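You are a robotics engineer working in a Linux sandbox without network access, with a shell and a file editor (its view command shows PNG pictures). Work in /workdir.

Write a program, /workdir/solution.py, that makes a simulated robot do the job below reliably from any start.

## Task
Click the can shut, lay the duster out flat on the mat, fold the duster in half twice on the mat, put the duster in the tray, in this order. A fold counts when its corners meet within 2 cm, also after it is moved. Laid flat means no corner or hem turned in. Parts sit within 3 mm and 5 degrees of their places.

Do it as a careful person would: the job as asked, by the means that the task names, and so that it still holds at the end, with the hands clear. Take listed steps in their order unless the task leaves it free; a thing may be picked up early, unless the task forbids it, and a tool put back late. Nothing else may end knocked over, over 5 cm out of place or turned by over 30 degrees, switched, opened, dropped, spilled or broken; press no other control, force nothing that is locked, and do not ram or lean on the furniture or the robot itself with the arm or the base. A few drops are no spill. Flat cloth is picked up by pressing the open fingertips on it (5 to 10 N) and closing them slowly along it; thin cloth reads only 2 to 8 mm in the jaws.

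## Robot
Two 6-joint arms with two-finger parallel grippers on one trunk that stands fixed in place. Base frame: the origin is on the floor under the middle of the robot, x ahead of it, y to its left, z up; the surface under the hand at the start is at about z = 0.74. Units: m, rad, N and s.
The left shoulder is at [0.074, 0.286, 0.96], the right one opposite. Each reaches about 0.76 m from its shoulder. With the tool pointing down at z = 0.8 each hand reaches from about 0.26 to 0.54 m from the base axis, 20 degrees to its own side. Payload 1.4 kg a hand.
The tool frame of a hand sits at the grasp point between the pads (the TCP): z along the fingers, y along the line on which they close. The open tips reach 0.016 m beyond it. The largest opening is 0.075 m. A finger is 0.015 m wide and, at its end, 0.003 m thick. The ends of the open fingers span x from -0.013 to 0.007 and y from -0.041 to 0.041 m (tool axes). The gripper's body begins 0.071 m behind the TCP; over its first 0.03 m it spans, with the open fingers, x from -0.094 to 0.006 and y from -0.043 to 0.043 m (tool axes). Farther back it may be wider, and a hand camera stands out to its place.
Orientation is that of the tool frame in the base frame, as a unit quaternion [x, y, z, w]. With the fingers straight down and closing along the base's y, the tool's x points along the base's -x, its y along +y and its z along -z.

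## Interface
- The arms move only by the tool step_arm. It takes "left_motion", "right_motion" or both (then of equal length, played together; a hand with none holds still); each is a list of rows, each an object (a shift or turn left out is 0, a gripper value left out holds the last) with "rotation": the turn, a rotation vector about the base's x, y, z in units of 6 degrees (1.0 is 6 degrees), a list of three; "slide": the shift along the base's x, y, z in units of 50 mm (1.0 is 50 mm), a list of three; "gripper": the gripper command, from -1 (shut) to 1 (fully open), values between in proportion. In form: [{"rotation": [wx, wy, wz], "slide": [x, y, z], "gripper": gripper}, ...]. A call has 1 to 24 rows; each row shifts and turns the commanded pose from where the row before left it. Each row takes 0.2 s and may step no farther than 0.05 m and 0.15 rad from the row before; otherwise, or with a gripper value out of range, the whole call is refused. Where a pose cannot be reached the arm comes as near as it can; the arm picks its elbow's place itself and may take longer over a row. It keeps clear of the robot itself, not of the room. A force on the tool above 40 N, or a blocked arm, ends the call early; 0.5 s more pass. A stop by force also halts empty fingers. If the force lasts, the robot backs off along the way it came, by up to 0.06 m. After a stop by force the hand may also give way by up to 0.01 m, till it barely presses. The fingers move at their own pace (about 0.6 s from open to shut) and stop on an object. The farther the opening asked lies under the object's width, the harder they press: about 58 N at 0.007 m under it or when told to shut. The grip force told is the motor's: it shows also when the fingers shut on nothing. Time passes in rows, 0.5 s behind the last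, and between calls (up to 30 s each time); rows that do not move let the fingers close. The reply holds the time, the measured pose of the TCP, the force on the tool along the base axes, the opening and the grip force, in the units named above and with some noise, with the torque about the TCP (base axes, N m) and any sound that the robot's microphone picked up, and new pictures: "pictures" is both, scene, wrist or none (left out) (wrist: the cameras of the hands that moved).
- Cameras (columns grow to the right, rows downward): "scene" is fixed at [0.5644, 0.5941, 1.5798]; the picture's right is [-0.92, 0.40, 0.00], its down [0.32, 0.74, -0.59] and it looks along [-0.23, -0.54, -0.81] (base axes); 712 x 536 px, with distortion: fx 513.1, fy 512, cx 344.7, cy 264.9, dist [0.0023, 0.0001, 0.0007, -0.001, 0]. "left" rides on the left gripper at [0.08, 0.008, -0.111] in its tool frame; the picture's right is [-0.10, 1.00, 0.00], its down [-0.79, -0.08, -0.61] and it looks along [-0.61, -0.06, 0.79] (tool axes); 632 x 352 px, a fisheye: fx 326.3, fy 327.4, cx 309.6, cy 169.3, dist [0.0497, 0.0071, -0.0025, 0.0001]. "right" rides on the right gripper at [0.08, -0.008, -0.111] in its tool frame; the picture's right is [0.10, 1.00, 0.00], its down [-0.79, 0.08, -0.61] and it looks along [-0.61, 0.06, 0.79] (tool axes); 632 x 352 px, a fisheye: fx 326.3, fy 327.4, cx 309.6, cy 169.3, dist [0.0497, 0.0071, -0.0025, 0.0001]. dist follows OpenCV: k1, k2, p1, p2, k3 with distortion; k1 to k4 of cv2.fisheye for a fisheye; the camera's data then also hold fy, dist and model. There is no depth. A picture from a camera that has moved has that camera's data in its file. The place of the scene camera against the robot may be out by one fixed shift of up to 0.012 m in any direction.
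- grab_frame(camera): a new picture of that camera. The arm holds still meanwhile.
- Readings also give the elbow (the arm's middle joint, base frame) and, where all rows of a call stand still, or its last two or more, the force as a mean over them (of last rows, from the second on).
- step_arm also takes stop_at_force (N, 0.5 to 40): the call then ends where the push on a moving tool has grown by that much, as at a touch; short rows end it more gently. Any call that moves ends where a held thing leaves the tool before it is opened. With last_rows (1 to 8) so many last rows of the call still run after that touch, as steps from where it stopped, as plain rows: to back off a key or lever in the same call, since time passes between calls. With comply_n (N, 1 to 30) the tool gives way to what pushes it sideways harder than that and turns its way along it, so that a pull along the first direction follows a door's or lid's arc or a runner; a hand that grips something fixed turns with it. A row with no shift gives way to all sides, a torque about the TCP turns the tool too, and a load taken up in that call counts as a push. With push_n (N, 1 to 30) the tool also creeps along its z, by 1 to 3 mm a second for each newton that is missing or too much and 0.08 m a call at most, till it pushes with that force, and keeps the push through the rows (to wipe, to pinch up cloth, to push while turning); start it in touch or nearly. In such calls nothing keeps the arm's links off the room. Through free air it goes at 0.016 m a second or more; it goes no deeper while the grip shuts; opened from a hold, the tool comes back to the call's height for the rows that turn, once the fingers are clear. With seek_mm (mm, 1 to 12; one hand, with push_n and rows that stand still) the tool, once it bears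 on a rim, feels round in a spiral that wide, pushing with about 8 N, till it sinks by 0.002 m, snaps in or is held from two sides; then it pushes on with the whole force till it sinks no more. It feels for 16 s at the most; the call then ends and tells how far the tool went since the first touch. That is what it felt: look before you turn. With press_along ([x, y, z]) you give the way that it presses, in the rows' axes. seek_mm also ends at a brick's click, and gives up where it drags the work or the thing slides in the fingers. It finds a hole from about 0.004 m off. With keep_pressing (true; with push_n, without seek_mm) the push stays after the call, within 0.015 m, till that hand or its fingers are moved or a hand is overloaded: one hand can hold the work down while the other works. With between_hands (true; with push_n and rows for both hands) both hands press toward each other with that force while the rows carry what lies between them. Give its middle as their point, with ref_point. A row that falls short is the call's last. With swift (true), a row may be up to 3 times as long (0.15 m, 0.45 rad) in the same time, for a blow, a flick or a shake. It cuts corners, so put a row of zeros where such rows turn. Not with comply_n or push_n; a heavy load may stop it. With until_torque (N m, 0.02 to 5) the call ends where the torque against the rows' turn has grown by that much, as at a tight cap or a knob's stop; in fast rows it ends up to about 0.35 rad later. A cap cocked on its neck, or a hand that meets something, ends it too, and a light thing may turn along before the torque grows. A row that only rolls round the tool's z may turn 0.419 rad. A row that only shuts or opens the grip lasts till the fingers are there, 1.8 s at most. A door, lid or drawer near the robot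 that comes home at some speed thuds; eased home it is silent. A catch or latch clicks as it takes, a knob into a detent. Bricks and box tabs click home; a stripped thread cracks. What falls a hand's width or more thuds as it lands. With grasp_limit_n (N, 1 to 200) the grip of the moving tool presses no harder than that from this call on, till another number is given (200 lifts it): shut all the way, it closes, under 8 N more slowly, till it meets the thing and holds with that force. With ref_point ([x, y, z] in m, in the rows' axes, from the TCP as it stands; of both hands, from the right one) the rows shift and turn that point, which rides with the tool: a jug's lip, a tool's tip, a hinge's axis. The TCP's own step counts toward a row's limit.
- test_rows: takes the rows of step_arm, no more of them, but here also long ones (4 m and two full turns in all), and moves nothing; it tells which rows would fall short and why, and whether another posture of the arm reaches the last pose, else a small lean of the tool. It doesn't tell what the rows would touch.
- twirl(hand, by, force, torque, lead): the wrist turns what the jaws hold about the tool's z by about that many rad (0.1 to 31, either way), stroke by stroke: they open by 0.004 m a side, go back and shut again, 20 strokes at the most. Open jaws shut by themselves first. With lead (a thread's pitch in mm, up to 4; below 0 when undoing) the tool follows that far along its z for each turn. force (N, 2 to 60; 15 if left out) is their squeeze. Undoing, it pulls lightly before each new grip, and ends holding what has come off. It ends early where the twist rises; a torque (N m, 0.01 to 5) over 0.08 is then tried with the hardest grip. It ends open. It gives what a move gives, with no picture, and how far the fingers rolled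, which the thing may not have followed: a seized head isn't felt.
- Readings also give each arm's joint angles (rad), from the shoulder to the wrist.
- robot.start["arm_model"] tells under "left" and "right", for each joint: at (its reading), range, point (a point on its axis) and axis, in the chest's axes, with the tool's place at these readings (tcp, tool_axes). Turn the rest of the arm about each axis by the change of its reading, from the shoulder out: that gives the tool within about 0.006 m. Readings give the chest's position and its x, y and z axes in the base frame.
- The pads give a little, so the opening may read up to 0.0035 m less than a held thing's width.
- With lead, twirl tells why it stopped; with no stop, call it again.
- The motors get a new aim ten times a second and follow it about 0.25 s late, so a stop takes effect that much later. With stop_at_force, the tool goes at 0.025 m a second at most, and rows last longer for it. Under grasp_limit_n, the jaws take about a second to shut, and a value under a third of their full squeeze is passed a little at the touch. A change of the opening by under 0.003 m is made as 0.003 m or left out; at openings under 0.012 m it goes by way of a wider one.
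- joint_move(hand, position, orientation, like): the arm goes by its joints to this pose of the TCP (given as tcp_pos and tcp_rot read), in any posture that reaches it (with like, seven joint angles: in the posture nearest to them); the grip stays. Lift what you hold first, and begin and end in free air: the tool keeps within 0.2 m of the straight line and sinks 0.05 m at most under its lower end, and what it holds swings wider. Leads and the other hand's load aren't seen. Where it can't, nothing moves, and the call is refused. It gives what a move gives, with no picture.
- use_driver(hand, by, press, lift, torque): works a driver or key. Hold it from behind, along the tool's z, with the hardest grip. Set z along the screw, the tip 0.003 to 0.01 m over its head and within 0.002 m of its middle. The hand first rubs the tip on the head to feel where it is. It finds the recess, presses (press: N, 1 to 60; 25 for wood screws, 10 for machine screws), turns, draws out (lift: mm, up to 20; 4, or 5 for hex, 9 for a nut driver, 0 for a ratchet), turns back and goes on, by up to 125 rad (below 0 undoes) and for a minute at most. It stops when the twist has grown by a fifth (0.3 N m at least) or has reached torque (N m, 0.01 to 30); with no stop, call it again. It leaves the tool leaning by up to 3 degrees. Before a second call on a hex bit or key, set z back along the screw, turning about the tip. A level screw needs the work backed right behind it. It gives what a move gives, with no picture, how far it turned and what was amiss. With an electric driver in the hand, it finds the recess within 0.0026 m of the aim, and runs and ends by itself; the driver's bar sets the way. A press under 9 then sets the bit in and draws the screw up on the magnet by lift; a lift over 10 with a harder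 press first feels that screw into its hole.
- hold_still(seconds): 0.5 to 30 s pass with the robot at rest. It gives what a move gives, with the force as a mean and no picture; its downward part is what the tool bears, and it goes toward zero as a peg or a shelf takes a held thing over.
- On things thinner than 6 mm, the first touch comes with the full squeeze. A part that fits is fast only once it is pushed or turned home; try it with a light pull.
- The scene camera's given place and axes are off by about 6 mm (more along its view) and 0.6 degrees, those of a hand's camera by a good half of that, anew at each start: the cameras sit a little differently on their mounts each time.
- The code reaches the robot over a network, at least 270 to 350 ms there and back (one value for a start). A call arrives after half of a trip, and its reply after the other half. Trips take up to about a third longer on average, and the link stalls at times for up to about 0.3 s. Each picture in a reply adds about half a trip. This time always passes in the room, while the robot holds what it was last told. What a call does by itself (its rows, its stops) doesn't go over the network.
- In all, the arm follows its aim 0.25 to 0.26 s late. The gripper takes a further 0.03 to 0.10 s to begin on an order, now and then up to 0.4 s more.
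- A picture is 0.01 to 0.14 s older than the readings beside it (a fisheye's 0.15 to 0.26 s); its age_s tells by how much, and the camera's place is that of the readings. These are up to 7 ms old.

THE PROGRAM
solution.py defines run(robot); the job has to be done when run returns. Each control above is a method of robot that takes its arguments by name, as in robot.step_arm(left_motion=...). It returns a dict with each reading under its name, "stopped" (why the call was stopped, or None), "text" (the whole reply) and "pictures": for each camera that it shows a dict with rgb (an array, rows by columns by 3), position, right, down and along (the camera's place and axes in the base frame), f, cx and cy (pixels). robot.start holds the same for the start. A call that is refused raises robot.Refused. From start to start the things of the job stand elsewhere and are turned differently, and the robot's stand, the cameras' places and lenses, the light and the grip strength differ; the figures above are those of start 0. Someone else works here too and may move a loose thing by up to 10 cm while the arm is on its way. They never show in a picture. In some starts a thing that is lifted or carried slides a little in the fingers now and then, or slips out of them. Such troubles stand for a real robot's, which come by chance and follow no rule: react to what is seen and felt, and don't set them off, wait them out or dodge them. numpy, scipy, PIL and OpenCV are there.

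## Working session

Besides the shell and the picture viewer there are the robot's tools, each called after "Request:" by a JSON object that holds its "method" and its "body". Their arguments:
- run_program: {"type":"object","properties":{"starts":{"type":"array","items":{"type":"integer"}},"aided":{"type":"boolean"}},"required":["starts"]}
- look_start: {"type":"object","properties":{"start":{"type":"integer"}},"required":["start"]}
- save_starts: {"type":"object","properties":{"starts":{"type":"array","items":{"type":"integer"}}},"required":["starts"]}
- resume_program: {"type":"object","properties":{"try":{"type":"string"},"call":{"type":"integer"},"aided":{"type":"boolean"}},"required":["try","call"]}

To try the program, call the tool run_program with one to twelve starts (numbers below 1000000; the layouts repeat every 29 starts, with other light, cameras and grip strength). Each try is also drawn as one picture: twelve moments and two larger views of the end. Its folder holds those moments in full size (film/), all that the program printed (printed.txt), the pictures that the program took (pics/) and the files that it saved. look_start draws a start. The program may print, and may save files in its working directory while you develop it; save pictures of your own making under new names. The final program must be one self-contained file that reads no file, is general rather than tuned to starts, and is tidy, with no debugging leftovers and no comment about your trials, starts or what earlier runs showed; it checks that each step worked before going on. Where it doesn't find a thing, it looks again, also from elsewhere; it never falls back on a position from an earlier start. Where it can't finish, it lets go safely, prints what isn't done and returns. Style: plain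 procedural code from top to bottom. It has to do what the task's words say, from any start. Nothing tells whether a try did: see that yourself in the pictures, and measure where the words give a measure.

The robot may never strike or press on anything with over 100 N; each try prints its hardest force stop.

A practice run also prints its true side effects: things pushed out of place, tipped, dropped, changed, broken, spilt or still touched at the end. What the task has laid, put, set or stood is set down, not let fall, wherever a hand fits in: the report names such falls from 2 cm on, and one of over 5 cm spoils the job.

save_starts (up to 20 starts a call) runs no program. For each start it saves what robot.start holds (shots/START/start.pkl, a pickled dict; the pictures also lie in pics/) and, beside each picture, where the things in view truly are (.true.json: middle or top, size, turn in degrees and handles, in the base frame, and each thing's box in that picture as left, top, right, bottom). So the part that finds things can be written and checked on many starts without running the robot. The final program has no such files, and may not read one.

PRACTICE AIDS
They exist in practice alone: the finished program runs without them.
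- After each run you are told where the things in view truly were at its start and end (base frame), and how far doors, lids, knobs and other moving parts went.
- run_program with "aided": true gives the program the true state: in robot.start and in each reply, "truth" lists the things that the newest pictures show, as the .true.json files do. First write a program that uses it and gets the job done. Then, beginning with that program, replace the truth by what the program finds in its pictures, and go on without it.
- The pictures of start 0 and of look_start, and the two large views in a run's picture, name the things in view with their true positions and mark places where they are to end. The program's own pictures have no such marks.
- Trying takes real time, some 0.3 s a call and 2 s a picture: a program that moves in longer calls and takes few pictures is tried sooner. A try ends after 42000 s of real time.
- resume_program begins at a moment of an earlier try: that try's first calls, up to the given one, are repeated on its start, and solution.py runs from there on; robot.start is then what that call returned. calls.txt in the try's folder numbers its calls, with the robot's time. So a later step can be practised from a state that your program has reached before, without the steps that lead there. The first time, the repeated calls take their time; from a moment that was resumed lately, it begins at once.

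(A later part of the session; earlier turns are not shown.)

```bash
cd /workdir/dev && cat things.py can.py tray.py see.py ed.py mk.sh rel.py n.sh
```

```text
# ---------------------------------------------------------------- finding things

CAN = {"colour": "yellow", "radius": 0.0255, "height": 0.038}
LID = {"colour": "greenish", "radius": 0.0285, "height": 0.012}
TRAY_SIDE, TRAY_HEIGHT = 0.225, 0.03


def ring_mean(image, inner, outer):
    steps = np.arange(-int(outer), int(outer) + 1)
    far = np.hypot(*np.meshgrid(steps, steps))
    kernel = ((far >= inner) & (far <= outer)).astype(np.float32)
    return cv2.filter2D(image.astype(np.float32), -1, kernel / kernel.sum())


def find_disc(view, disc, centre, reach, level=None):
    """The middle of a round top within reach of a point, and how much of its rim shows (0 to 1)."""
    cell = 0.002 if reach > 0.2 else 0.001 if reach > 0.03 else 0.0005
    level, place = level or disc["height"], camera_pose(view)[0]
    grid, log, seen = overhead(view, centre, reach + disc["radius"] + 0.02, level, cell)
    log = cv2.GaussianBlur(log, (0, 0), 0.8)
    toward, drop = (place[:2] - centre[:2]) / cell, disc["height"] / (place[2] - TABLE - level + disc["height"])
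    gx, gy = (cv2.Sobel(log, -1, *order) / (8000 * cell) for order in ((0, 1), (1, 0)))
    radius, score = disc["radius"] / cell, np.zeros(seen.shape, np.float32)
    for angle in range(0, 180, 6):
        c, s = direction(angle)
        edge = np.linalg.norm(c * gx + s * gy, axis=2) - np.linalg.norm(c * gy - s * gx, axis=2)
        edge = (np.clip(edge, 0, None) / (np.abs(edge) + 0.04) * seen).astype(np.float32)
        for spoke in (radius * direction(angle), -radius * direction(angle)):
            foot = reach < 0.03 and (toward - spoke) @ spoke > 0
            rims = [(spoke, 0.4), (spoke + drop * (toward - spoke), 0.6)] if foot else [(spoke, 1.0)]
            for (x, y), weight in rims:
                score += weight / 60 * cv2.warpAffine(edge, np.float32([[1, 0, -y], [0, 1, -x]]), edge.shape)
    paint = colour(log, disc["colour"]) & seen
    score *= (ring_mean(paint, 0, 0.85 * radius) > 0.45) & (np.linalg.norm(grid - centre[:2], axis=2) < reach)
    if disc is CAN:
        score *= 1 - ring_mean(paint, 1.15 * radius, 1.35 * radius)
    best = np.unravel_index(score.argmax(), score.shape)
    near = np.clip(score - 0.85 * score[best], 0, None) * (np.linalg.norm(grid - grid[best], axis=2) < 0.005) + 1e-12
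    return np.tensordot(near, grid, 2) / near.sum(), float(score[best])


def find_tray(view):
    """The tray's middle and turn, or None if the view does not show all of it."""
    cell, centre = 0.002, S["mat"][:2] + [0, 0.25]
    grid, foot, _ = overhead(view, centre, 0.36, 0.002, cell)
    _, rim, seen = overhead(view, centre, 0.36, TRAY_HEIGHT, cell)
    for part in blobs(tidy(colour(foot, "blue") & colour(rim, "blue") & seen), 0.01 / cell ** 2):
        middle, size, turn = cv2.minAreaRect(grid[part].astype(np.float32))
        if np.abs(np.array(size) - TRAY_SIDE).max() < 0.022:
            return np.array(middle), wrap(turn, 90)
    return None


def ring(centre, radius, top):
    return np.array([above(centre + radius * direction(a), top) for a in range(0, 360, 15)])


def clutter(view, centre, reach):
    """Posts on the coloured things that lie round a point."""
    grid, log, seen = overhead(view, centre, reach, 0.005, 0.003)
    mask = tidy((np.ptp(log, axis=2) > 0.45) & (log.max(2) > 4) & ~colour(log, "green") & seen, 2)
    return np.c_[grid[mask], np.where(colour(log, "yellow")[mask], TABLE + 0.06, TABLE + 0.03)][::2]


def hand_view(hand):
    return views()[hand] if hand in S["reply"].get("pictures", {}) else look(hand)


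def viewpoint(xy, R, distance):
    return above(xy, 0.0) - distance * R[:, 2] + 0.5 * max(0, distance - 0.06) * R[:, 0]


def hover(hand, xy, R, distance, width=OPEN):
    """Look at a point from this far back along the fingers."""
    travel({hand: reaching(hand, viewpoint(xy, R, distance), R)}, 0.1, {hand: width}, pictures="wrist")
    return hand_view(hand)


def overlook(hand, xy, distance=0.26):
    """Look down on a point from high up, leaning no more than the arm needs."""
    turns = [tool(heading(xy - shoulder(hand)[:2]) + off, pitch) for pitch in range(0, 45, 5) for off in (0, -45, 45, -90, 90)]
    return hover(hand, xy, max(turns, key=lambda R: min(0.2, margin(hand, viewpoint(xy, R, distance), R))), distance)


def search(disc, hand):
    """Find a disc in the scene picture, or else by sweeping the hand's camera over the table."""
    centre = S["mat"][:2] + [0, -0.2]
    xy, score = find_disc(look(), disc, centre, 0.4)
    for spot in centre + [(-0.08, -0.05), (0.06, -0.05), (-0.08, -0.25), (0.0, 0.12)]:
        if score > 0.35:
            break
        xy, score = find_disc(overlook(hand, spot, 0.2), disc, spot, 0.22)
    return xy if score > 0.35 else None


def search_tray():
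    """Find the tray in the scene picture, or else from high above with the left hand's camera."""
    tray = find_tray(look())
    for dx, dy in ((0.0, 0.3), (-0.06, 0.25), (0.06, 0.35)):
        if tray is None:
            tray = find_tray(overlook("left", S["mat"][:2] + [dx, dy]))
    return tray


def tray_posts(middle, turn):
    along = np.linspace(-1, 1, 21)[:, None]
    return np.array([above(xy, TRAY_HEIGHT) for a in turn + np.arange(0, 360, 90)
                     for xy in middle + TRAY_SIDE / 2 * (direction(a) + along * direction(a + 90))])


# ---------------------------------------------------------------- the can

def stance(hand, places, width, posts, leans=(0, -5, 5, -10, 10, -15, 15, 20)):
    """The turn at each of these places, and one lean for all, that is easy to reach and clear of the posts."""
    def best_turn(p, lean):
        outward = heading(p - shoulder(hand))
        return min((abs(off) / 90 + 30 * max(0, 0.2 - margin(hand, p, tool(outward + off, lean)))
                    + 150 * max(0, 0.025 - clearance(hand_points(p, tool(outward + off, lean), width), posts)), outward + off)
                   for off in range(-90, 91, 15))

    options = {lean: [best_turn(p, lean) for p in places] for lean in leans}
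    lean = min(leans, key=lambda lean: abs(lean) / 20 + sum(cost for cost, _ in options[lean]))
    return [tool(yaw, lean) for _, yaw in options[lean]], lean


def take_lid(hand, lid, level, can):
    """Grip the lid, which lies at this height; gives the hand's lean, or None."""
    places, posts = [above(lid, level + 0.002), above(can, 0.032)], np.zeros((0, 3))
    for distance, reach in ((0.12, 0.13), (0.04, 0.025)):
        (R, _), lean = stance(hand, places, OPEN, posts)
        travel({hand: (places[0] - distance * R[:, 2], R)}, 0.1, {hand: OPEN}, pictures="wrist")
        view = hand_view(hand)
        lid, score = find_disc(view, LID, lid, reach, level + LID["height"])
        if score < 0.35:
            return None
        places[0] = above(lid, level + 0.002)
        if level == 0:
            posts = clutter(view, lid, 0.12)
    spot = places[0] + 0.004 * R[:, 0] * [1, 1, 0]
    if lower(hand, spot, R):
        S["lid_level"] = height(hand) - level
        grip([hand], [0], grasp_limit_n=24)
    return lean if 0.05 < opening(hand) < 0.064 else None


def seat_lid(hand, can, lean):
    """Carry the lid to the can and feel it down over the rim; gives the can's place, or None."""
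    aside, level, width = 0.075, 0.085, 6
    for _ in range(6):
        (R,), _ = stance(hand, [above(can, 0.032)], 0.06, np.zeros((0, 3)), [lean])
        side = R[:, 1] * np.sign(R[:, 1] @ (S["lid_from"][0] - above(can, 0.04)))
        travel({hand: (above(can, 0.04) + aside * side - (level - 0.04) * R[:, 2] - 0.015 * R[:, 0], R)}, 0.085, pictures="wrist")
        view, tip = hand_view(hand), pose(hand)[0][:2]
        lid, rim = find_disc(view, LID, tip, 0.02, height(hand) + LID["height"] - S["lid_level"])
        if rim < 0.3 or opening(hand) < 0.05:
            return None
        seen, rim = find_disc(view, CAN, can, 0.13)
        print("can", seen, rim, lid - tip) #dbg
        ready = rim > 0.35 and length(seen - can) < 0.025 and aside > 0
        can, aside, level = (seen, 0.075, 0.085) if rim > 0.35 else (can, 0.0, 0.18)
        if ready:
            spot = tip + find_disc(view, CAN, can, 0.01)[0] - lid
            travel({hand: (above(spot, 0.056), R)}, 0.085)
            settle({hand: (above(spot, 0.047), R)}, 0.0015, 4)
            grip([hand], [0] * 8, push_n=8, seek_mm=width, press_along=[0, 0, -1])
            show("seek", [hand]) #dbg
            if height(hand) - S["lid_level"] < 0.035 or width > 8:
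                return can
            width += 2
    return None


def put_lid_down(hand):
    """Set a lid that is still in the hand back on the table, and open the hand."""
    if 0.045 < opening(hand) < 0.07:
        travel({hand: (S["lid_from"][0] + 0.02 * UP, S["lid_from"][1])}, 0.085)
        shift([hand], -0.025 * UP, 0.005, stop_at_force=5)
    grip([hand], [OPEN] * 2, grasp_limit_n=200)


def clicked():
    return "snap" in S["heard"] or "click" in S["heard"]


def press_lid(hand, can):
    """Press on the lid with the fingertips; gives where it lies and the height of its top, or None."""
    R = aim(hand)[1]
    move({hand: (above(can, 0.04) - 0.045 * R[:, 2], R)}, 0.02, rest=2, pictures="wrist")
    lid, score = find_disc(hand_view(hand), LID, can, 0.025, 0.045)
    if score < 0.35:
        return None
    for off in (0.004, -0.006):
        if clicked():
            break
        spot = lid + off * R[:2, 0]
        move({hand: (above(spot, 0.065), R)}, 0.02, {hand: 0.02}, rest=2)
        settle({hand: (above(spot, 0.056), R)})
        press([hand], 0.02, 7, push_n=12, press_along=[0, 0, -1])
        for force in (21, 30):
            if not (clicked() or S["reply"]["stopped"]):
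                grip([hand], [0.02] * 8, push_n=force, press_along=[0, 0, -1])
        S["lid_top"] = height(hand)
        show("press", [hand]) #dbg
        move({hand: (above(aim(hand)[0], 0.09), R)}, 0.012, rest=1)
        travel({hand: aim(hand)}, 0.05)
    return lid


def close_can():
    hand, lid, level = "right", None, 0.0
    for _ in range(9):
        if level == 0:
            park()
            can, lid = search(CAN, hand), search(LID, hand)
            if can is None or lid is None:
                continue
        lean = take_lid(hand, lid, level, can)
        S["lid_from"], S["heard"], level = pose(hand), "", 0.0
        can = None if lean is None else seat_lid(hand, can, lean)
        if can is None:
            put_lid_down(hand)
            continue
        grip([hand], [OPEN] * 2, grasp_limit_n=200)
        lid = press_lid(hand, can)
        if clicked():
            S["can"] = can
            return True
        if lid is not None:
            level = S["lid_top"] - LID["height"]
    return False


def slide_can():
    """Slide the shut can a little to the right if it stands too close to the mat for the duster."""
    hand = "right"
    for _ in range(3):
        goal = np.array([S["can"][0], S["mat"][1] - S["mat"][4] - 0.048])
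        if S["can"][1] < goal[1] + 0.01:
            break
        if take_lid(hand, S["can"], 0.031, goal) is not None:
            place = above(goal, height(hand)), pose(hand)[1]
            shift([hand], place[0] - pose(hand)[0], 0.008)
            settle({hand: place}, 0.004, 1)
            S["can"] = pose(hand)[0][:2]
        grip([hand], [OPEN] * 2, grasp_limit_n=200)
        shift([hand], 0.05 * UP, 0.02)


# ---------------------------------------------------------------- the tray

def wall_grip(tray, wall, along, flip, lean):
    """The hand's pose on one of the tray's walls."""
    middle, turn = tray
    xy = middle + (TRAY_SIDE / 2 - 0.003) * direction(turn + wall) + along * direction(turn + wall + 90)
    return above(xy, 0.013), tool(turn + wall + flip, lean)


def slide_tray(tray, goal, posts):
    """Slide the tray by one wall; gives the hand's poses at the start and the end, or None."""
    hand = "left"
    goal = goal[0], tray[1] + wrap(goal[1] - tray[1], 90)

    def cost(choice):
        poses = [wall_grip(place, *choice) for place in (tray, goal)]
        return (abs(choice[1]) * 10 + abs(choice[3]) / 20 + 30 * max(0, 0.3 - min(margin(hand, *p) for p in poses))
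                + sum(abs(wrap(heading(-R[:, 0]) - heading(p - shoulder(hand)))) / 180 for p, R in poses)
                + 150 * max(0, 0.03 - min(clearance(hand_points(*p, 0.045), posts) for p in poses)))

    choice = min(((wall, along, flip, lean) for wall in (0, 90, 180, 270) for along in (-0.06, 0, 0.06)
                  for flip in (-90, 90) for lean in (0, 10, 20)), key=cost)
    p, R = wall_grip(tray, *choice)
    travel({hand: (p + 0.035 * UP, R)}, widths={hand: 0.045})
    settle({hand: (p + 0.03 * UP, R)}, 0.004)
    if not (shift([hand], -0.028 * UP, 0.005, stop_at_force=8) and settle({hand: (p, R)}, 0.003)):
        return None
    grip([hand], [0], grasp_limit_n=25)
    if not 0.0015 < opening(hand) < 0.012:
        return None
    before, off = pose(hand), aim(hand)[0] - pose(hand)[0]
    rows = int(max(length(goal[0] - tray[0]) / 0.015, abs(goal[1] - tray[1]) / 4)) + 1
    path = [wall_grip((tray[0] + t * (goal[0] - tray[0]), tray[1] + t * (goal[1] - tray[1])), *choice) for t in np.arange(1, rows + 1) / rows]
    play({hand: [(q + off * UP, Q) for q, Q in path] + [None] * 2})
    settle({hand: path[-1]}, 0.004, 1)
    return before, pose(hand)


def move_tray(goal, posts, tolerance):
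    """Bring the tray to a place, looking after each slide. The place that it came from is kept."""
    slid = None
    for attempt in range(5):
        tray = search_tray()
        if tray is None:
            park()
            continue
        if slid and "tray_home" not in S:
            (p0, R0), (p1, R1) = slid
            back = R0 @ R1.T
            S["tray_home"] = p0[:2] + back[:2, :2] @ (tray[0] - p1[:2]), tray[1] + heading(back[:, 0])
        S["tray"], place = tray, goal(tray)
        if length(place[0] - tray[0]) < tolerance and abs(wrap(place[1] - tray[1], 90)) < 6:
            return True
        if attempt < 4:
            slid = slide_tray(tray, place, posts)
            grip(["left"], [0.045] * 2, grasp_limit_n=200)
            shift(["left"], 0.06 * UP, 0.02)
            park()
    return False


def clear_mat():
    """Slide the tray off the mat, to its left."""
    x, y, turn, _, half = S["mat"]
    return move_tray(lambda tray: (np.array([np.clip(tray[0][0], x - 0.05, 0.5), y + half + 0.145]), np.degrees(turn)), np.zeros((0, 3)), 0.015)


# ---------------------------------------------------------------- seeing the duster

HEM = 0.297
STEP = 0.002


def covered(view):
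    """The pixels that the robot itself fills."""
    log = view["log"]
    mask = tidy((np.ptp(log, axis=2) < 0.22) & (log.max(2) < 4.3), 5).astype(np.uint8)
    if view["name"] == "scene":
        return mask
    points = project(view, hand_points(*to_true(view["name"], view["pivot"], view["tool"]), view["opening"]))
    fingers = points[:30].reshape(5, 2, 3, 2)
    for part in (fingers[:, 0], fingers[:, 1], fingers[4]):
        cv2.fillConvexPoly(mask, cv2.convexHull(part.reshape(-1, 2).astype(np.int32)), 1)
    return cv2.dilate(mask, np.ones((9, 9), np.uint8))


def duster_borders(view, centre, half, level=0.003):
    """The outlines of the duster's visible parts, largest first: points anticlockwise in even steps, and which are not hidden."""
    cell = 0.0015 if half > 0.2 else 0.001
    grid, log, seen = overhead(view, centre, half, level, cell)
    hidden = ~seen | (overhead(dict(view, log=covered(view)), centre, half, level, cell)[1] > 0)
    hidden[[0, -1]] = hidden[:, [0, -1]] = True
    hidden = cv2.dilate(hidden.astype(np.uint8), np.ones((5, 5), np.uint8)) > 0
    borders = []
    for part in blobs(tidy(colour(log, "yellow") & seen), 0.0005 / cell ** 2):
        columns, rows = max(cv2.findContours(part.astype(np.uint8), cv2.RETR_EXTERNAL, cv2.CHAIN_APPROX_NONE)[0], key=len)[:, 0].T
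        points = sum(np.roll(grid[rows, columns], k, axis=0) for k in (-1, 0, 1)) / 3
        walked = np.r_[0, np.cumsum(np.linalg.norm(np.diff(points, axis=0), axis=1))]
        picks = np.searchsorted(walked, np.arange(0, walked[-1], STEP))
        if cv2.contourArea(points.astype(np.float32), True) < 0:
            picks = picks[::-1]
        borders.append((points[picks], ~hidden[rows, columns][picks]))
    return borders


def duster_border(view, centre, half, level=0.003):
    return (duster_borders(view, centre, half, level) or [(np.zeros((0, 2)), np.zeros(0, bool))])[0]


def hem_from(border, sure, start, way):
    """The straight stretch of outline that leaves a point: a point on it, its direction and its length."""
    found = border[start], unit(border[(start + 10 * way) % len(border)] - border[start]), 0.0
    for reach in (0.025, 0.04, 0.06, 0.08, 0.12, 0.16, 0.2, 0.25):
        picks = (start + way * np.arange(4, int(reach / STEP))) % len(border)
        middle = border[picks].mean(0)
        along, across = np.linalg.svd(border[picks] - middle, full_matrices=False)[2]
        if not sure[picks].all() or np.abs((border[picks] - middle) @ across).max() > 0.002 + 0.025 * reach:
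            break
        found = (middle, along * np.sign(along @ found[1]), reach) if reach < 0.1 else found[:2] + (reach,)
    return found


def corners_of(border, sure):
    """The outline's tips. Ways and hems are the directions and straight lengths to the right and left, seen from outside."""
    ahead, behind = np.roll(border, -10, axis=0) - border, np.roll(border, 10, axis=0) - border
    angles = np.degrees(np.arctan2(behind[:, 1], behind[:, 0]) - np.arctan2(ahead[:, 1], ahead[:, 0])) % 360
    sharpest = np.min([np.roll(angles, k) for k in range(-7, 8)], axis=0) if len(border) else angles
    corners = []
    for i in np.nonzero((angles == sharpest) & (angles < 140) & sure)[0]:
        (a, right, hem_a), (b, left, hem_b) = hem_from(border, sure, i, 1), hem_from(border, sure, i, -1)
        angle, tip = (heading(left) - heading(right)) % 360, border[i]
        if 60 < angle < 120 and min(hem_a, hem_b) > 0:
            tip = a + right * np.linalg.solve(np.c_[right, -left], b - a)[0]
        blunt = np.linalg.norm(border - tip, axis=1).min()
        corners.append({"tip": tip, "point": border[i], "angle": angle, "inward": heading(right) + angle / 2, "ways": (right, left),
                        "hems": (hem_a, hem_b), "blunt": blunt, "clean": abs(angle - 90) < 15 and min(hem_a, hem_b) > 0.03 and blunt < 0.008})
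    return corners


def corners_in(view, centre, half, level=0.003):
    return [corner for part in duster_borders(view, centre, half, level) for corner in corners_of(*part)]


def area_of(border):
    """An outline's area as a share of the whole duster's."""
    return cv2.contourArea(border.astype(np.float32)) / HEM ** 2 if len(border) else 0.0


def corner_at(border, sure, point, inward):
    """The corner at a point of an outline; where the outline is round, a blunt one stands in."""
    near = [c for c in corners_of(border, sure) if length(c["point"] - point) < 0.012 and abs(wrap(c["inward"] - inward)) < 50]
    blunt = {"tip": point, "point": point, "angle": 180, "inward": inward, "ways": (direction(inward - 45), direction(inward + 45)),
             "hems": (0, 0), "blunt": 0.02, "clean": False}
    return min(near, key=lambda c: length(c["point"] - point), default=blunt)


def outermost(parts, outward, centre=(0, 0), reach=np.inf):
    """The visible corner that stands out farthest in a direction, within reach of a point, or None."""
    found = []
    for border, sure in parts:
        points = border[sure & (np.linalg.norm(border - centre, axis=1) < reach)]
        if len(points):
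            found.append(corner_at(border, sure, points[np.argmax(points @ direction(outward))], outward + 180))
    return max(found, key=lambda c: c["point"] @ direction(outward), default=None)


def four_corners(border, face=0.0):
    """The outline's corners toward near right, far right, far left and near left, and the sides that end at them."""
    if not len(border):
        return None, np.zeros(4)
    four = [outermost([(border, np.ones(len(border), bool))], face + outward) for outward in (-135, -45, 45, 135)]
    return four, np.array([length(four[k]["tip"] - four[k - 1]["tip"]) for k in range(4)])


def beyond_mat(border):
    """How far an outline reaches over the mat's edge."""
    x, y, turn, a, b = S["mat"]
    return float((np.abs((border - [x, y]) @ rot([0, 0, turn])[:2, :2]) - [a, b]).max())
import re
def sub(f,a,b,cnt=1):
    s=open(f).read(); assert a in s,(f,a); open(f,'w').write(s.replace(a,b,cnt))
def _find(s,name):
    m=re.search(r'^def %s\(.*?(?=\n\n\n(?:def |# ---)|\n*\Z)'%name,s,re.S|re.M); assert m,name; return m
def put(f,name,text):
    s=open(f).read(); m=_find(s,name); open(f,'w').write(s[:m.start()]+text.strip('\n')+s[m.end():])
def cut(f,name):
    s=open(f).read(); m=_find(s,name); open(f,'w').write(s[:m.start()-3]+s[m.end():]); return m.group(0)
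def after(f,name,text):
    s=open(f).read(); m=_find(s,name); open(f,'w').write(s[:m.end()]+'\n\n\n'+text.strip('\n')+s[m.end():])
#!/bin/bash
cd /workdir/dev; cat "$@" > ../solution.py; python3 - <<'P'
import ast,builtins,collections
src=open('/workdir/solution.py').read(); t=ast.parse(src)
c=collections.Counter(n.name for n in t.body if isinstance(n,ast.FunctionDef))
print('dups',[k for k,v in c.items() if v>1])
g={}; exec(src,g)
import symtable
def walk(s):
    for y in s.get_symbols():
        if y.is_global() and y.is_referenced() and y.get_name() not in g and not hasattr(builtins,y.get_name()): print('undefined',y.get_name(),'in',s.get_name())
        if s.get_type()=='function' and y.is_local() and y.get_name() in c: print('shadow',y.get_name(),'in',s.get_name())
    for k in s.get_children(): walk(k)
walk(symtable.symtable(src,'s','exec'))
P
import sys,glob,re,numpy as np
# rel.py RUN [starts]: corner offsets per stage, compact
for r in ['/workdir/runs/%s_start%s'%(sys.argv[1],s) for s in sys.argv[2:]] or sorted(glob.glob('/workdir/runs/%s_*'%sys.argv[1]),key=lambda r:int(r.split('start')[1])):
    out=[]
    for l in open(r+'/notes.txt'):
        m=re.match(r'#(\d+) (\w+) ([\d.]+) (\[\[.*\]\])',l)
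        if m and m.group(2) in ('released','oncer','twicel','down','open','trayl','home','fixedl','fixedr'):
            c=np.array(eval(m.group(4))); f=lambda v:'%d,%d,%d'%tuple(v)
            if m.group(2) in ('released','oncer','fixedr'):
                s=[]
                for p in (c[:2],c[2:]): p=p[np.argsort(p[:,2])]; s.append(f(p[1]-p[0]))
                out.append('#%s %s R %s L %s'%(m.group(1),m.group(2)[:4],*s))
            else:
                c=c[np.argsort(c[:,2])]; out.append('#%s %s %d'%(m.group(1),m.group(2),np.linalg.norm(c[:,None]-c[None],axis=2).max())+(' ('+' '.join(f(v) for v in c[1:]-c[0])+')' if m.group(2) in ('twicel','trayl') else ''))
        elif re.match(r'== flat|strip|square|tray\?| behind| half| scoop|Not|The job',l): out.append(re.sub(r'\[\(.*','',l.strip())[:110])
    print('---',r.split('start')[1],' | '.join(out))
#!/bin/bash
# n.sh RUN include-regex [starts]
r=$1; p=$2; shift; shift
for d in $( [ $# -gt 0 ] && for s in "$@"; do echo /workdir/runs/${r}_start$s; done || ls -dv /workdir/runs/${r}_*); do echo "--- ${d##*start}"; grep -E "$p" $d/notes.txt | sed -e 's/array//g; s/np.float64//g; s/, / /g; s/  */ /g; s/\[ /[/g; s/[()]//g' | tr '\n' '|'; echo; done
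```

```bash
cd /workdir/dev && cat sh.py pk.py both.py | head -60; ./n.sh 083 "flat\?|truly|side|==" 13 3 | cut -c1-3500
```

```text
import sys,glob,cv2,numpy as np,os,re
# sh.py cols run regex [starts...] : the saved overhead shots
cols=int(sys.argv[1]); W=1260//cols; ims=[]
for r in ['/workdir/runs/%s_start%s'%(sys.argv[2],s) for s in sys.argv[4:]] or sorted(glob.glob('/workdir/runs/%s_*'%sys.argv[2]),key=lambda r:int(r.split('start')[1])):
    for f in sorted(glob.glob(r+'/s*.jpg')):
        b=os.path.basename(f)[1:-4]
        if re.search(sys.argv[3],b):
            im=cv2.resize(cv2.imread(f),(W,W),interpolation=cv2.INTER_AREA); t=r.split('start')[1]+':'+b.lstrip('0')
            cv2.putText(im,t,(2,11),0,.4,(0,0,0),3); cv2.putText(im,t,(2,11),0,.4,(255,255,255),1); ims.append(im)
print(len(ims))
while len(ims)%cols: ims.append(0*ims[0])
cv2.imwrite('/workdir/tmp/a.png',np.vstack([np.hstack(ims[i:i+cols]) for i in range(0,len(ims),cols)]))
import sys,glob,pickle,re,os
exec(open('core.py').read()); exec(open('things.py').read()); exec(open('see.py').read())
def load(f):
    v,s,c,tip,inward=pickle.load(open(f,'rb')); S.update(s)
    x=cv2.GaussianBlur(v["rgb"].astype(np.float32),(0,0),0.8)+4; w=S["white"].get(v['name'],np.ones(3,np.float32)); v['log']=np.log(x*(w.mean()/w)).astype(np.float32)
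    return v,c,tip,inward
def files(run,pat,starts=()):
    return [f for r in (['/workdir/runs/%s_start%s'%(run,s) for s in starts] or sorted(glob.glob('/workdir/runs/%s_*'%run),key=lambda r:int(r.split('start')[1]))) for f in sorted(glob.glob(r+'/p*.pkl')) if re.search(pat,os.path.basename(f))]
def draw(f,W,half=0.045,marks=()):
    v,c,tip,inward=load(f); near=c[np.linalg.norm(c[:,:2]-tip,axis=1)<0.08]; m=(near[:,:2].mean(0) if len(near) else tip)+0.02*direction(inward)
    g=np.linspace(half,-half,W); X,Y=np.meshgrid(m[0]+g,m[1]+g,indexing='ij'); lev=0.007 if 'tray' in f else 0.003
    im=sample(v['rgb'],project(v,np.c_[X.ravel(),Y.ravel(),np.full(X.size,TABLE+lev)]).reshape(W,W,2))[:,:,::-1].copy()
    P=lambda p:(int((m[1]+half-p[1])/2/half*W),int((m[0]+half-p[0])/2/half*W))
    for p in near: cv2.circle(im,P(on_plane(v,project(v,p),lev)[0]),1,(0,0,255),-1)
    for p in marks: cv2.circle(im,P(p),4,(255,0,0),1)
    t=f.split('start')[1][:-4].replace('/p0',':'); cv2.putText(im,t,(2,11),0,.4,(0,0,0),3); cv2.putText(im,t,(2,11),0,.4,(255,255,255),1); return im
def tile(ims,cols):
    while len(ims)%cols: ims.append(0*ims[0])
    cv2.imwrite('/workdir/tmp/a.png',np.vstack([np.hstack(ims[i:i+cols]) for i in range(0,len(ims),cols)]))
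if __name__=='__main__':
    cols=int(sys.argv[1]); tile([draw(f,1260//cols) for f in files(sys.argv[2],sys.argv[3],sys.argv[4:])],cols)
import sys,glob,cv2,numpy as np,os,re
# both.py run_start [regex]: overhead shots on top, wrist shots below
out=[]
for a in sys.argv[2:]:
    r='/workdir/runs/%s_start%s'%tuple(a.split('_'))
    for pat,cols in (('s*.jpg',8),('w*.jpg',4)):
        W=1264//cols; ims=[]
        for f in sorted(glob.glob(r+'/'+pat)):
            b=os.path.basename(f)[1:-4]
            if not re.search(sys.argv[1],os.path.basename(f)): continue
            im=cv2.imread(f); im=cv2.resize(im,(W,im.shape[0]*W//im.shape[1]),interpolation=cv2.INTER_AREA); t=b.lstrip('0')
            cv2.putText(im,t,(2,11),0,.4,(0,0,0),3); cv2.putText(im,t,(2,11),0,.4,(255,255,255),1); ims.append(im)
        while len(ims)%cols: ims.append(0*ims[0])
        out+=[np.hstack(ims[i:i+cols]) for i in range(0,len(ims),cols)]
cv2.imwrite('/workdir/tmp/a.png',np.vstack(out))
--- 13
52 seek r p[0.36 -0.144 0.778] aim[0.36 -0.144 0.778] f[0.1 1.1 2.1] o0.0569 hand: it sank and bears again or is held from two sides; the com|== can t=295|== tray t=321|flat? 0.272 [0.097 0.157 0.198 0.159] [0.222 0.177] [86 5 180 20 67 9 106 4] 0.217|#1 truly t=324 0.24 [9 15 9 12 10 21] z [0 1 0 0]|flat? 0.868 [0.287 0.26 0.293 0.271] [0.399 0.382] [58 0 94 1 89 4 180 20] -0.021|#4 truly t=464 0.89 [26 27 30 27 38 39] z [3 1 0 0]|flat? 0.907 [0.262 0.289 0.292 0.278] [0.394 0.39 ] [84 4 95 2 88 4 180 20] -0.010|#5 truly t=485 0.94 [26 29 30 28 40 40] z [2 0 0 0]| side R -85|flat? 0.932 [0.275 0.285 0.276 0.28 ] [0.392 0.401] [95 3 90 2 180 20 94 1] -0.015|#7 truly t=572 0.98 [28 29 29 29 40 41] z [2 0 1 0]|flat? 0.950 [0.284 0.283 0.276 0.284] [0.394 0.403] [98 2 89 3 180 20 94 0] -0.015|#8 truly t=590 0.99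 [28 29 29 29 40 41] z [2 0 1 0]| side N -3|flat? 0.938 [0.279 0.284 0.287 0.275] [0.396 0.403] [93 3 90 4 180 20 90 0] -0.023|#9 truly t=660 0.97 [29 29 29 29 41 41] z [2 0 1 0]|flat? 0.953 [0.283 0.284 0.285 0.278] [0.394 0.403] [99 1 94 3 180 20 92 1] -0.022|#10 truly t=685 1.00 [29 29 29 29 40 41] z [2 0 1 0]| side N 0|flat? 0.906 [0.28 0.286 0.292 0.26 ] [0.395 0.395] [59 0 92 3 120 0 94 2] -0.022|#11 truly t=754 0.94 [28 28 29 29 40 41] z [2 0 1 0]|flat? 0.940 [0.273 0.287 0.285 0.277] [0.392 0.4 ] [97 1 94 2 180 20 94 2] -0.022|#12 truly t=775 0.97 [29 28 29 29 40 41] z [2 0 1 0]| side R -89|== flat False t=858|
--- 3
50 seek r p[0.357 -0.188 0.772] aim[0.357 -0.188 0.772] f[0.2 0.7 3.5] o0.0575 hand: it sank and bears again or is held from two sides; the com|== can t=66|== tray t=106|flat? 0.220 [0.084 0.12 0.127 0.178] [0.203 0.146] [76 1 180 20 97 6 180 20] 0.127|#1 truly t=109 0.25 [9 16 8 11 10 20] z [0 3 0 0]|flat? 0.244 [0.073 0.186 0.126 0.17 ] [0.199 0.188] [82 9 92 5 180 20 180 20] -0.014|#6 truly t=347 0.26 [2 9 10 4 8 2] z [0 0 1 2]|flat? 0.922 [0.273 0.278 0.29 0.29 ] [0.401 0.395] [91 2 92 2 89 0 96 2] 0.005|#11 truly t=551 0.95 [27 29 29 28 40 40] z [0 0 0 0]|flat? 0.930 [0.279 0.281 0.288 0.284] [0.401 0.393] [95 3 92 2 87 1 98 2] 0.009|#12 truly t=571 0.95 [27 29 28 28 39 40] z [0 0 0 0]| side N 9|flat? 0.888 [0.272 0.26 0.292 0.289] [0.394 0.392] [73 2 93 2 89 2 100 2] -0.011|#13 truly t=633 0.91 [25 30 29 28 39 40] z [0 0 0 0]|flat? 0.888 [0.274 0.26 0.292 0.289] [0.393 0.391] [76 2 93 2 89 1 94 2] -0.011|#14 truly t=644 0.91 [25 30 29 28 39 40] z [0 0 0 0]| side L 92|flat? 0.882 [0.271 0.274 0.284 0.269] [0.383 0.392] [101 1 97 1 94 1 79 2] -0.016|#16 truly t=735 0.91 [29 28 27 28 40 39] z [1 0 0 0]|flat? 0.881 [0.271 0.275 0.285 0.266] [0.383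 0.392] [101 1 96 2 93 1 86 0] -0.016|#17 truly t=746 0.91 [29 28 27 28 40 39] z [1 0 0 0]| side N 1|== flat False t=808|
```

```bash
cd /workdir/dev && python3 sh.py 5 "^0(05|08|10|12|14|17)_truly" 083 13 3
```

```text
0Traceback (most recent call last):
  File "/workdir/dev/sh.py", line 12, in <module>
    cv2.imwrite('/workdir/tmp/a.png',np.vstack([np.hstack(ims[i:i+cols]) for i in range(0,len(ims),cols)]))
                                     ~~~~~~~~~^^^^^^^^^^^^^^^^^^^^^^^^^^^^^^^^^^^^^^^^^^^^^^^^^^^^^^^^^^^^
    return _nx.concatenate(arrs, 0, dtype=dtype, casting=casting)
           ~~~~~~~~~~~~~~~^^^^^^^^^^^^^^^^^^^^^^^^^^^^^^^^^^^^^^^
ValueError: need at least one array to concatenate
```

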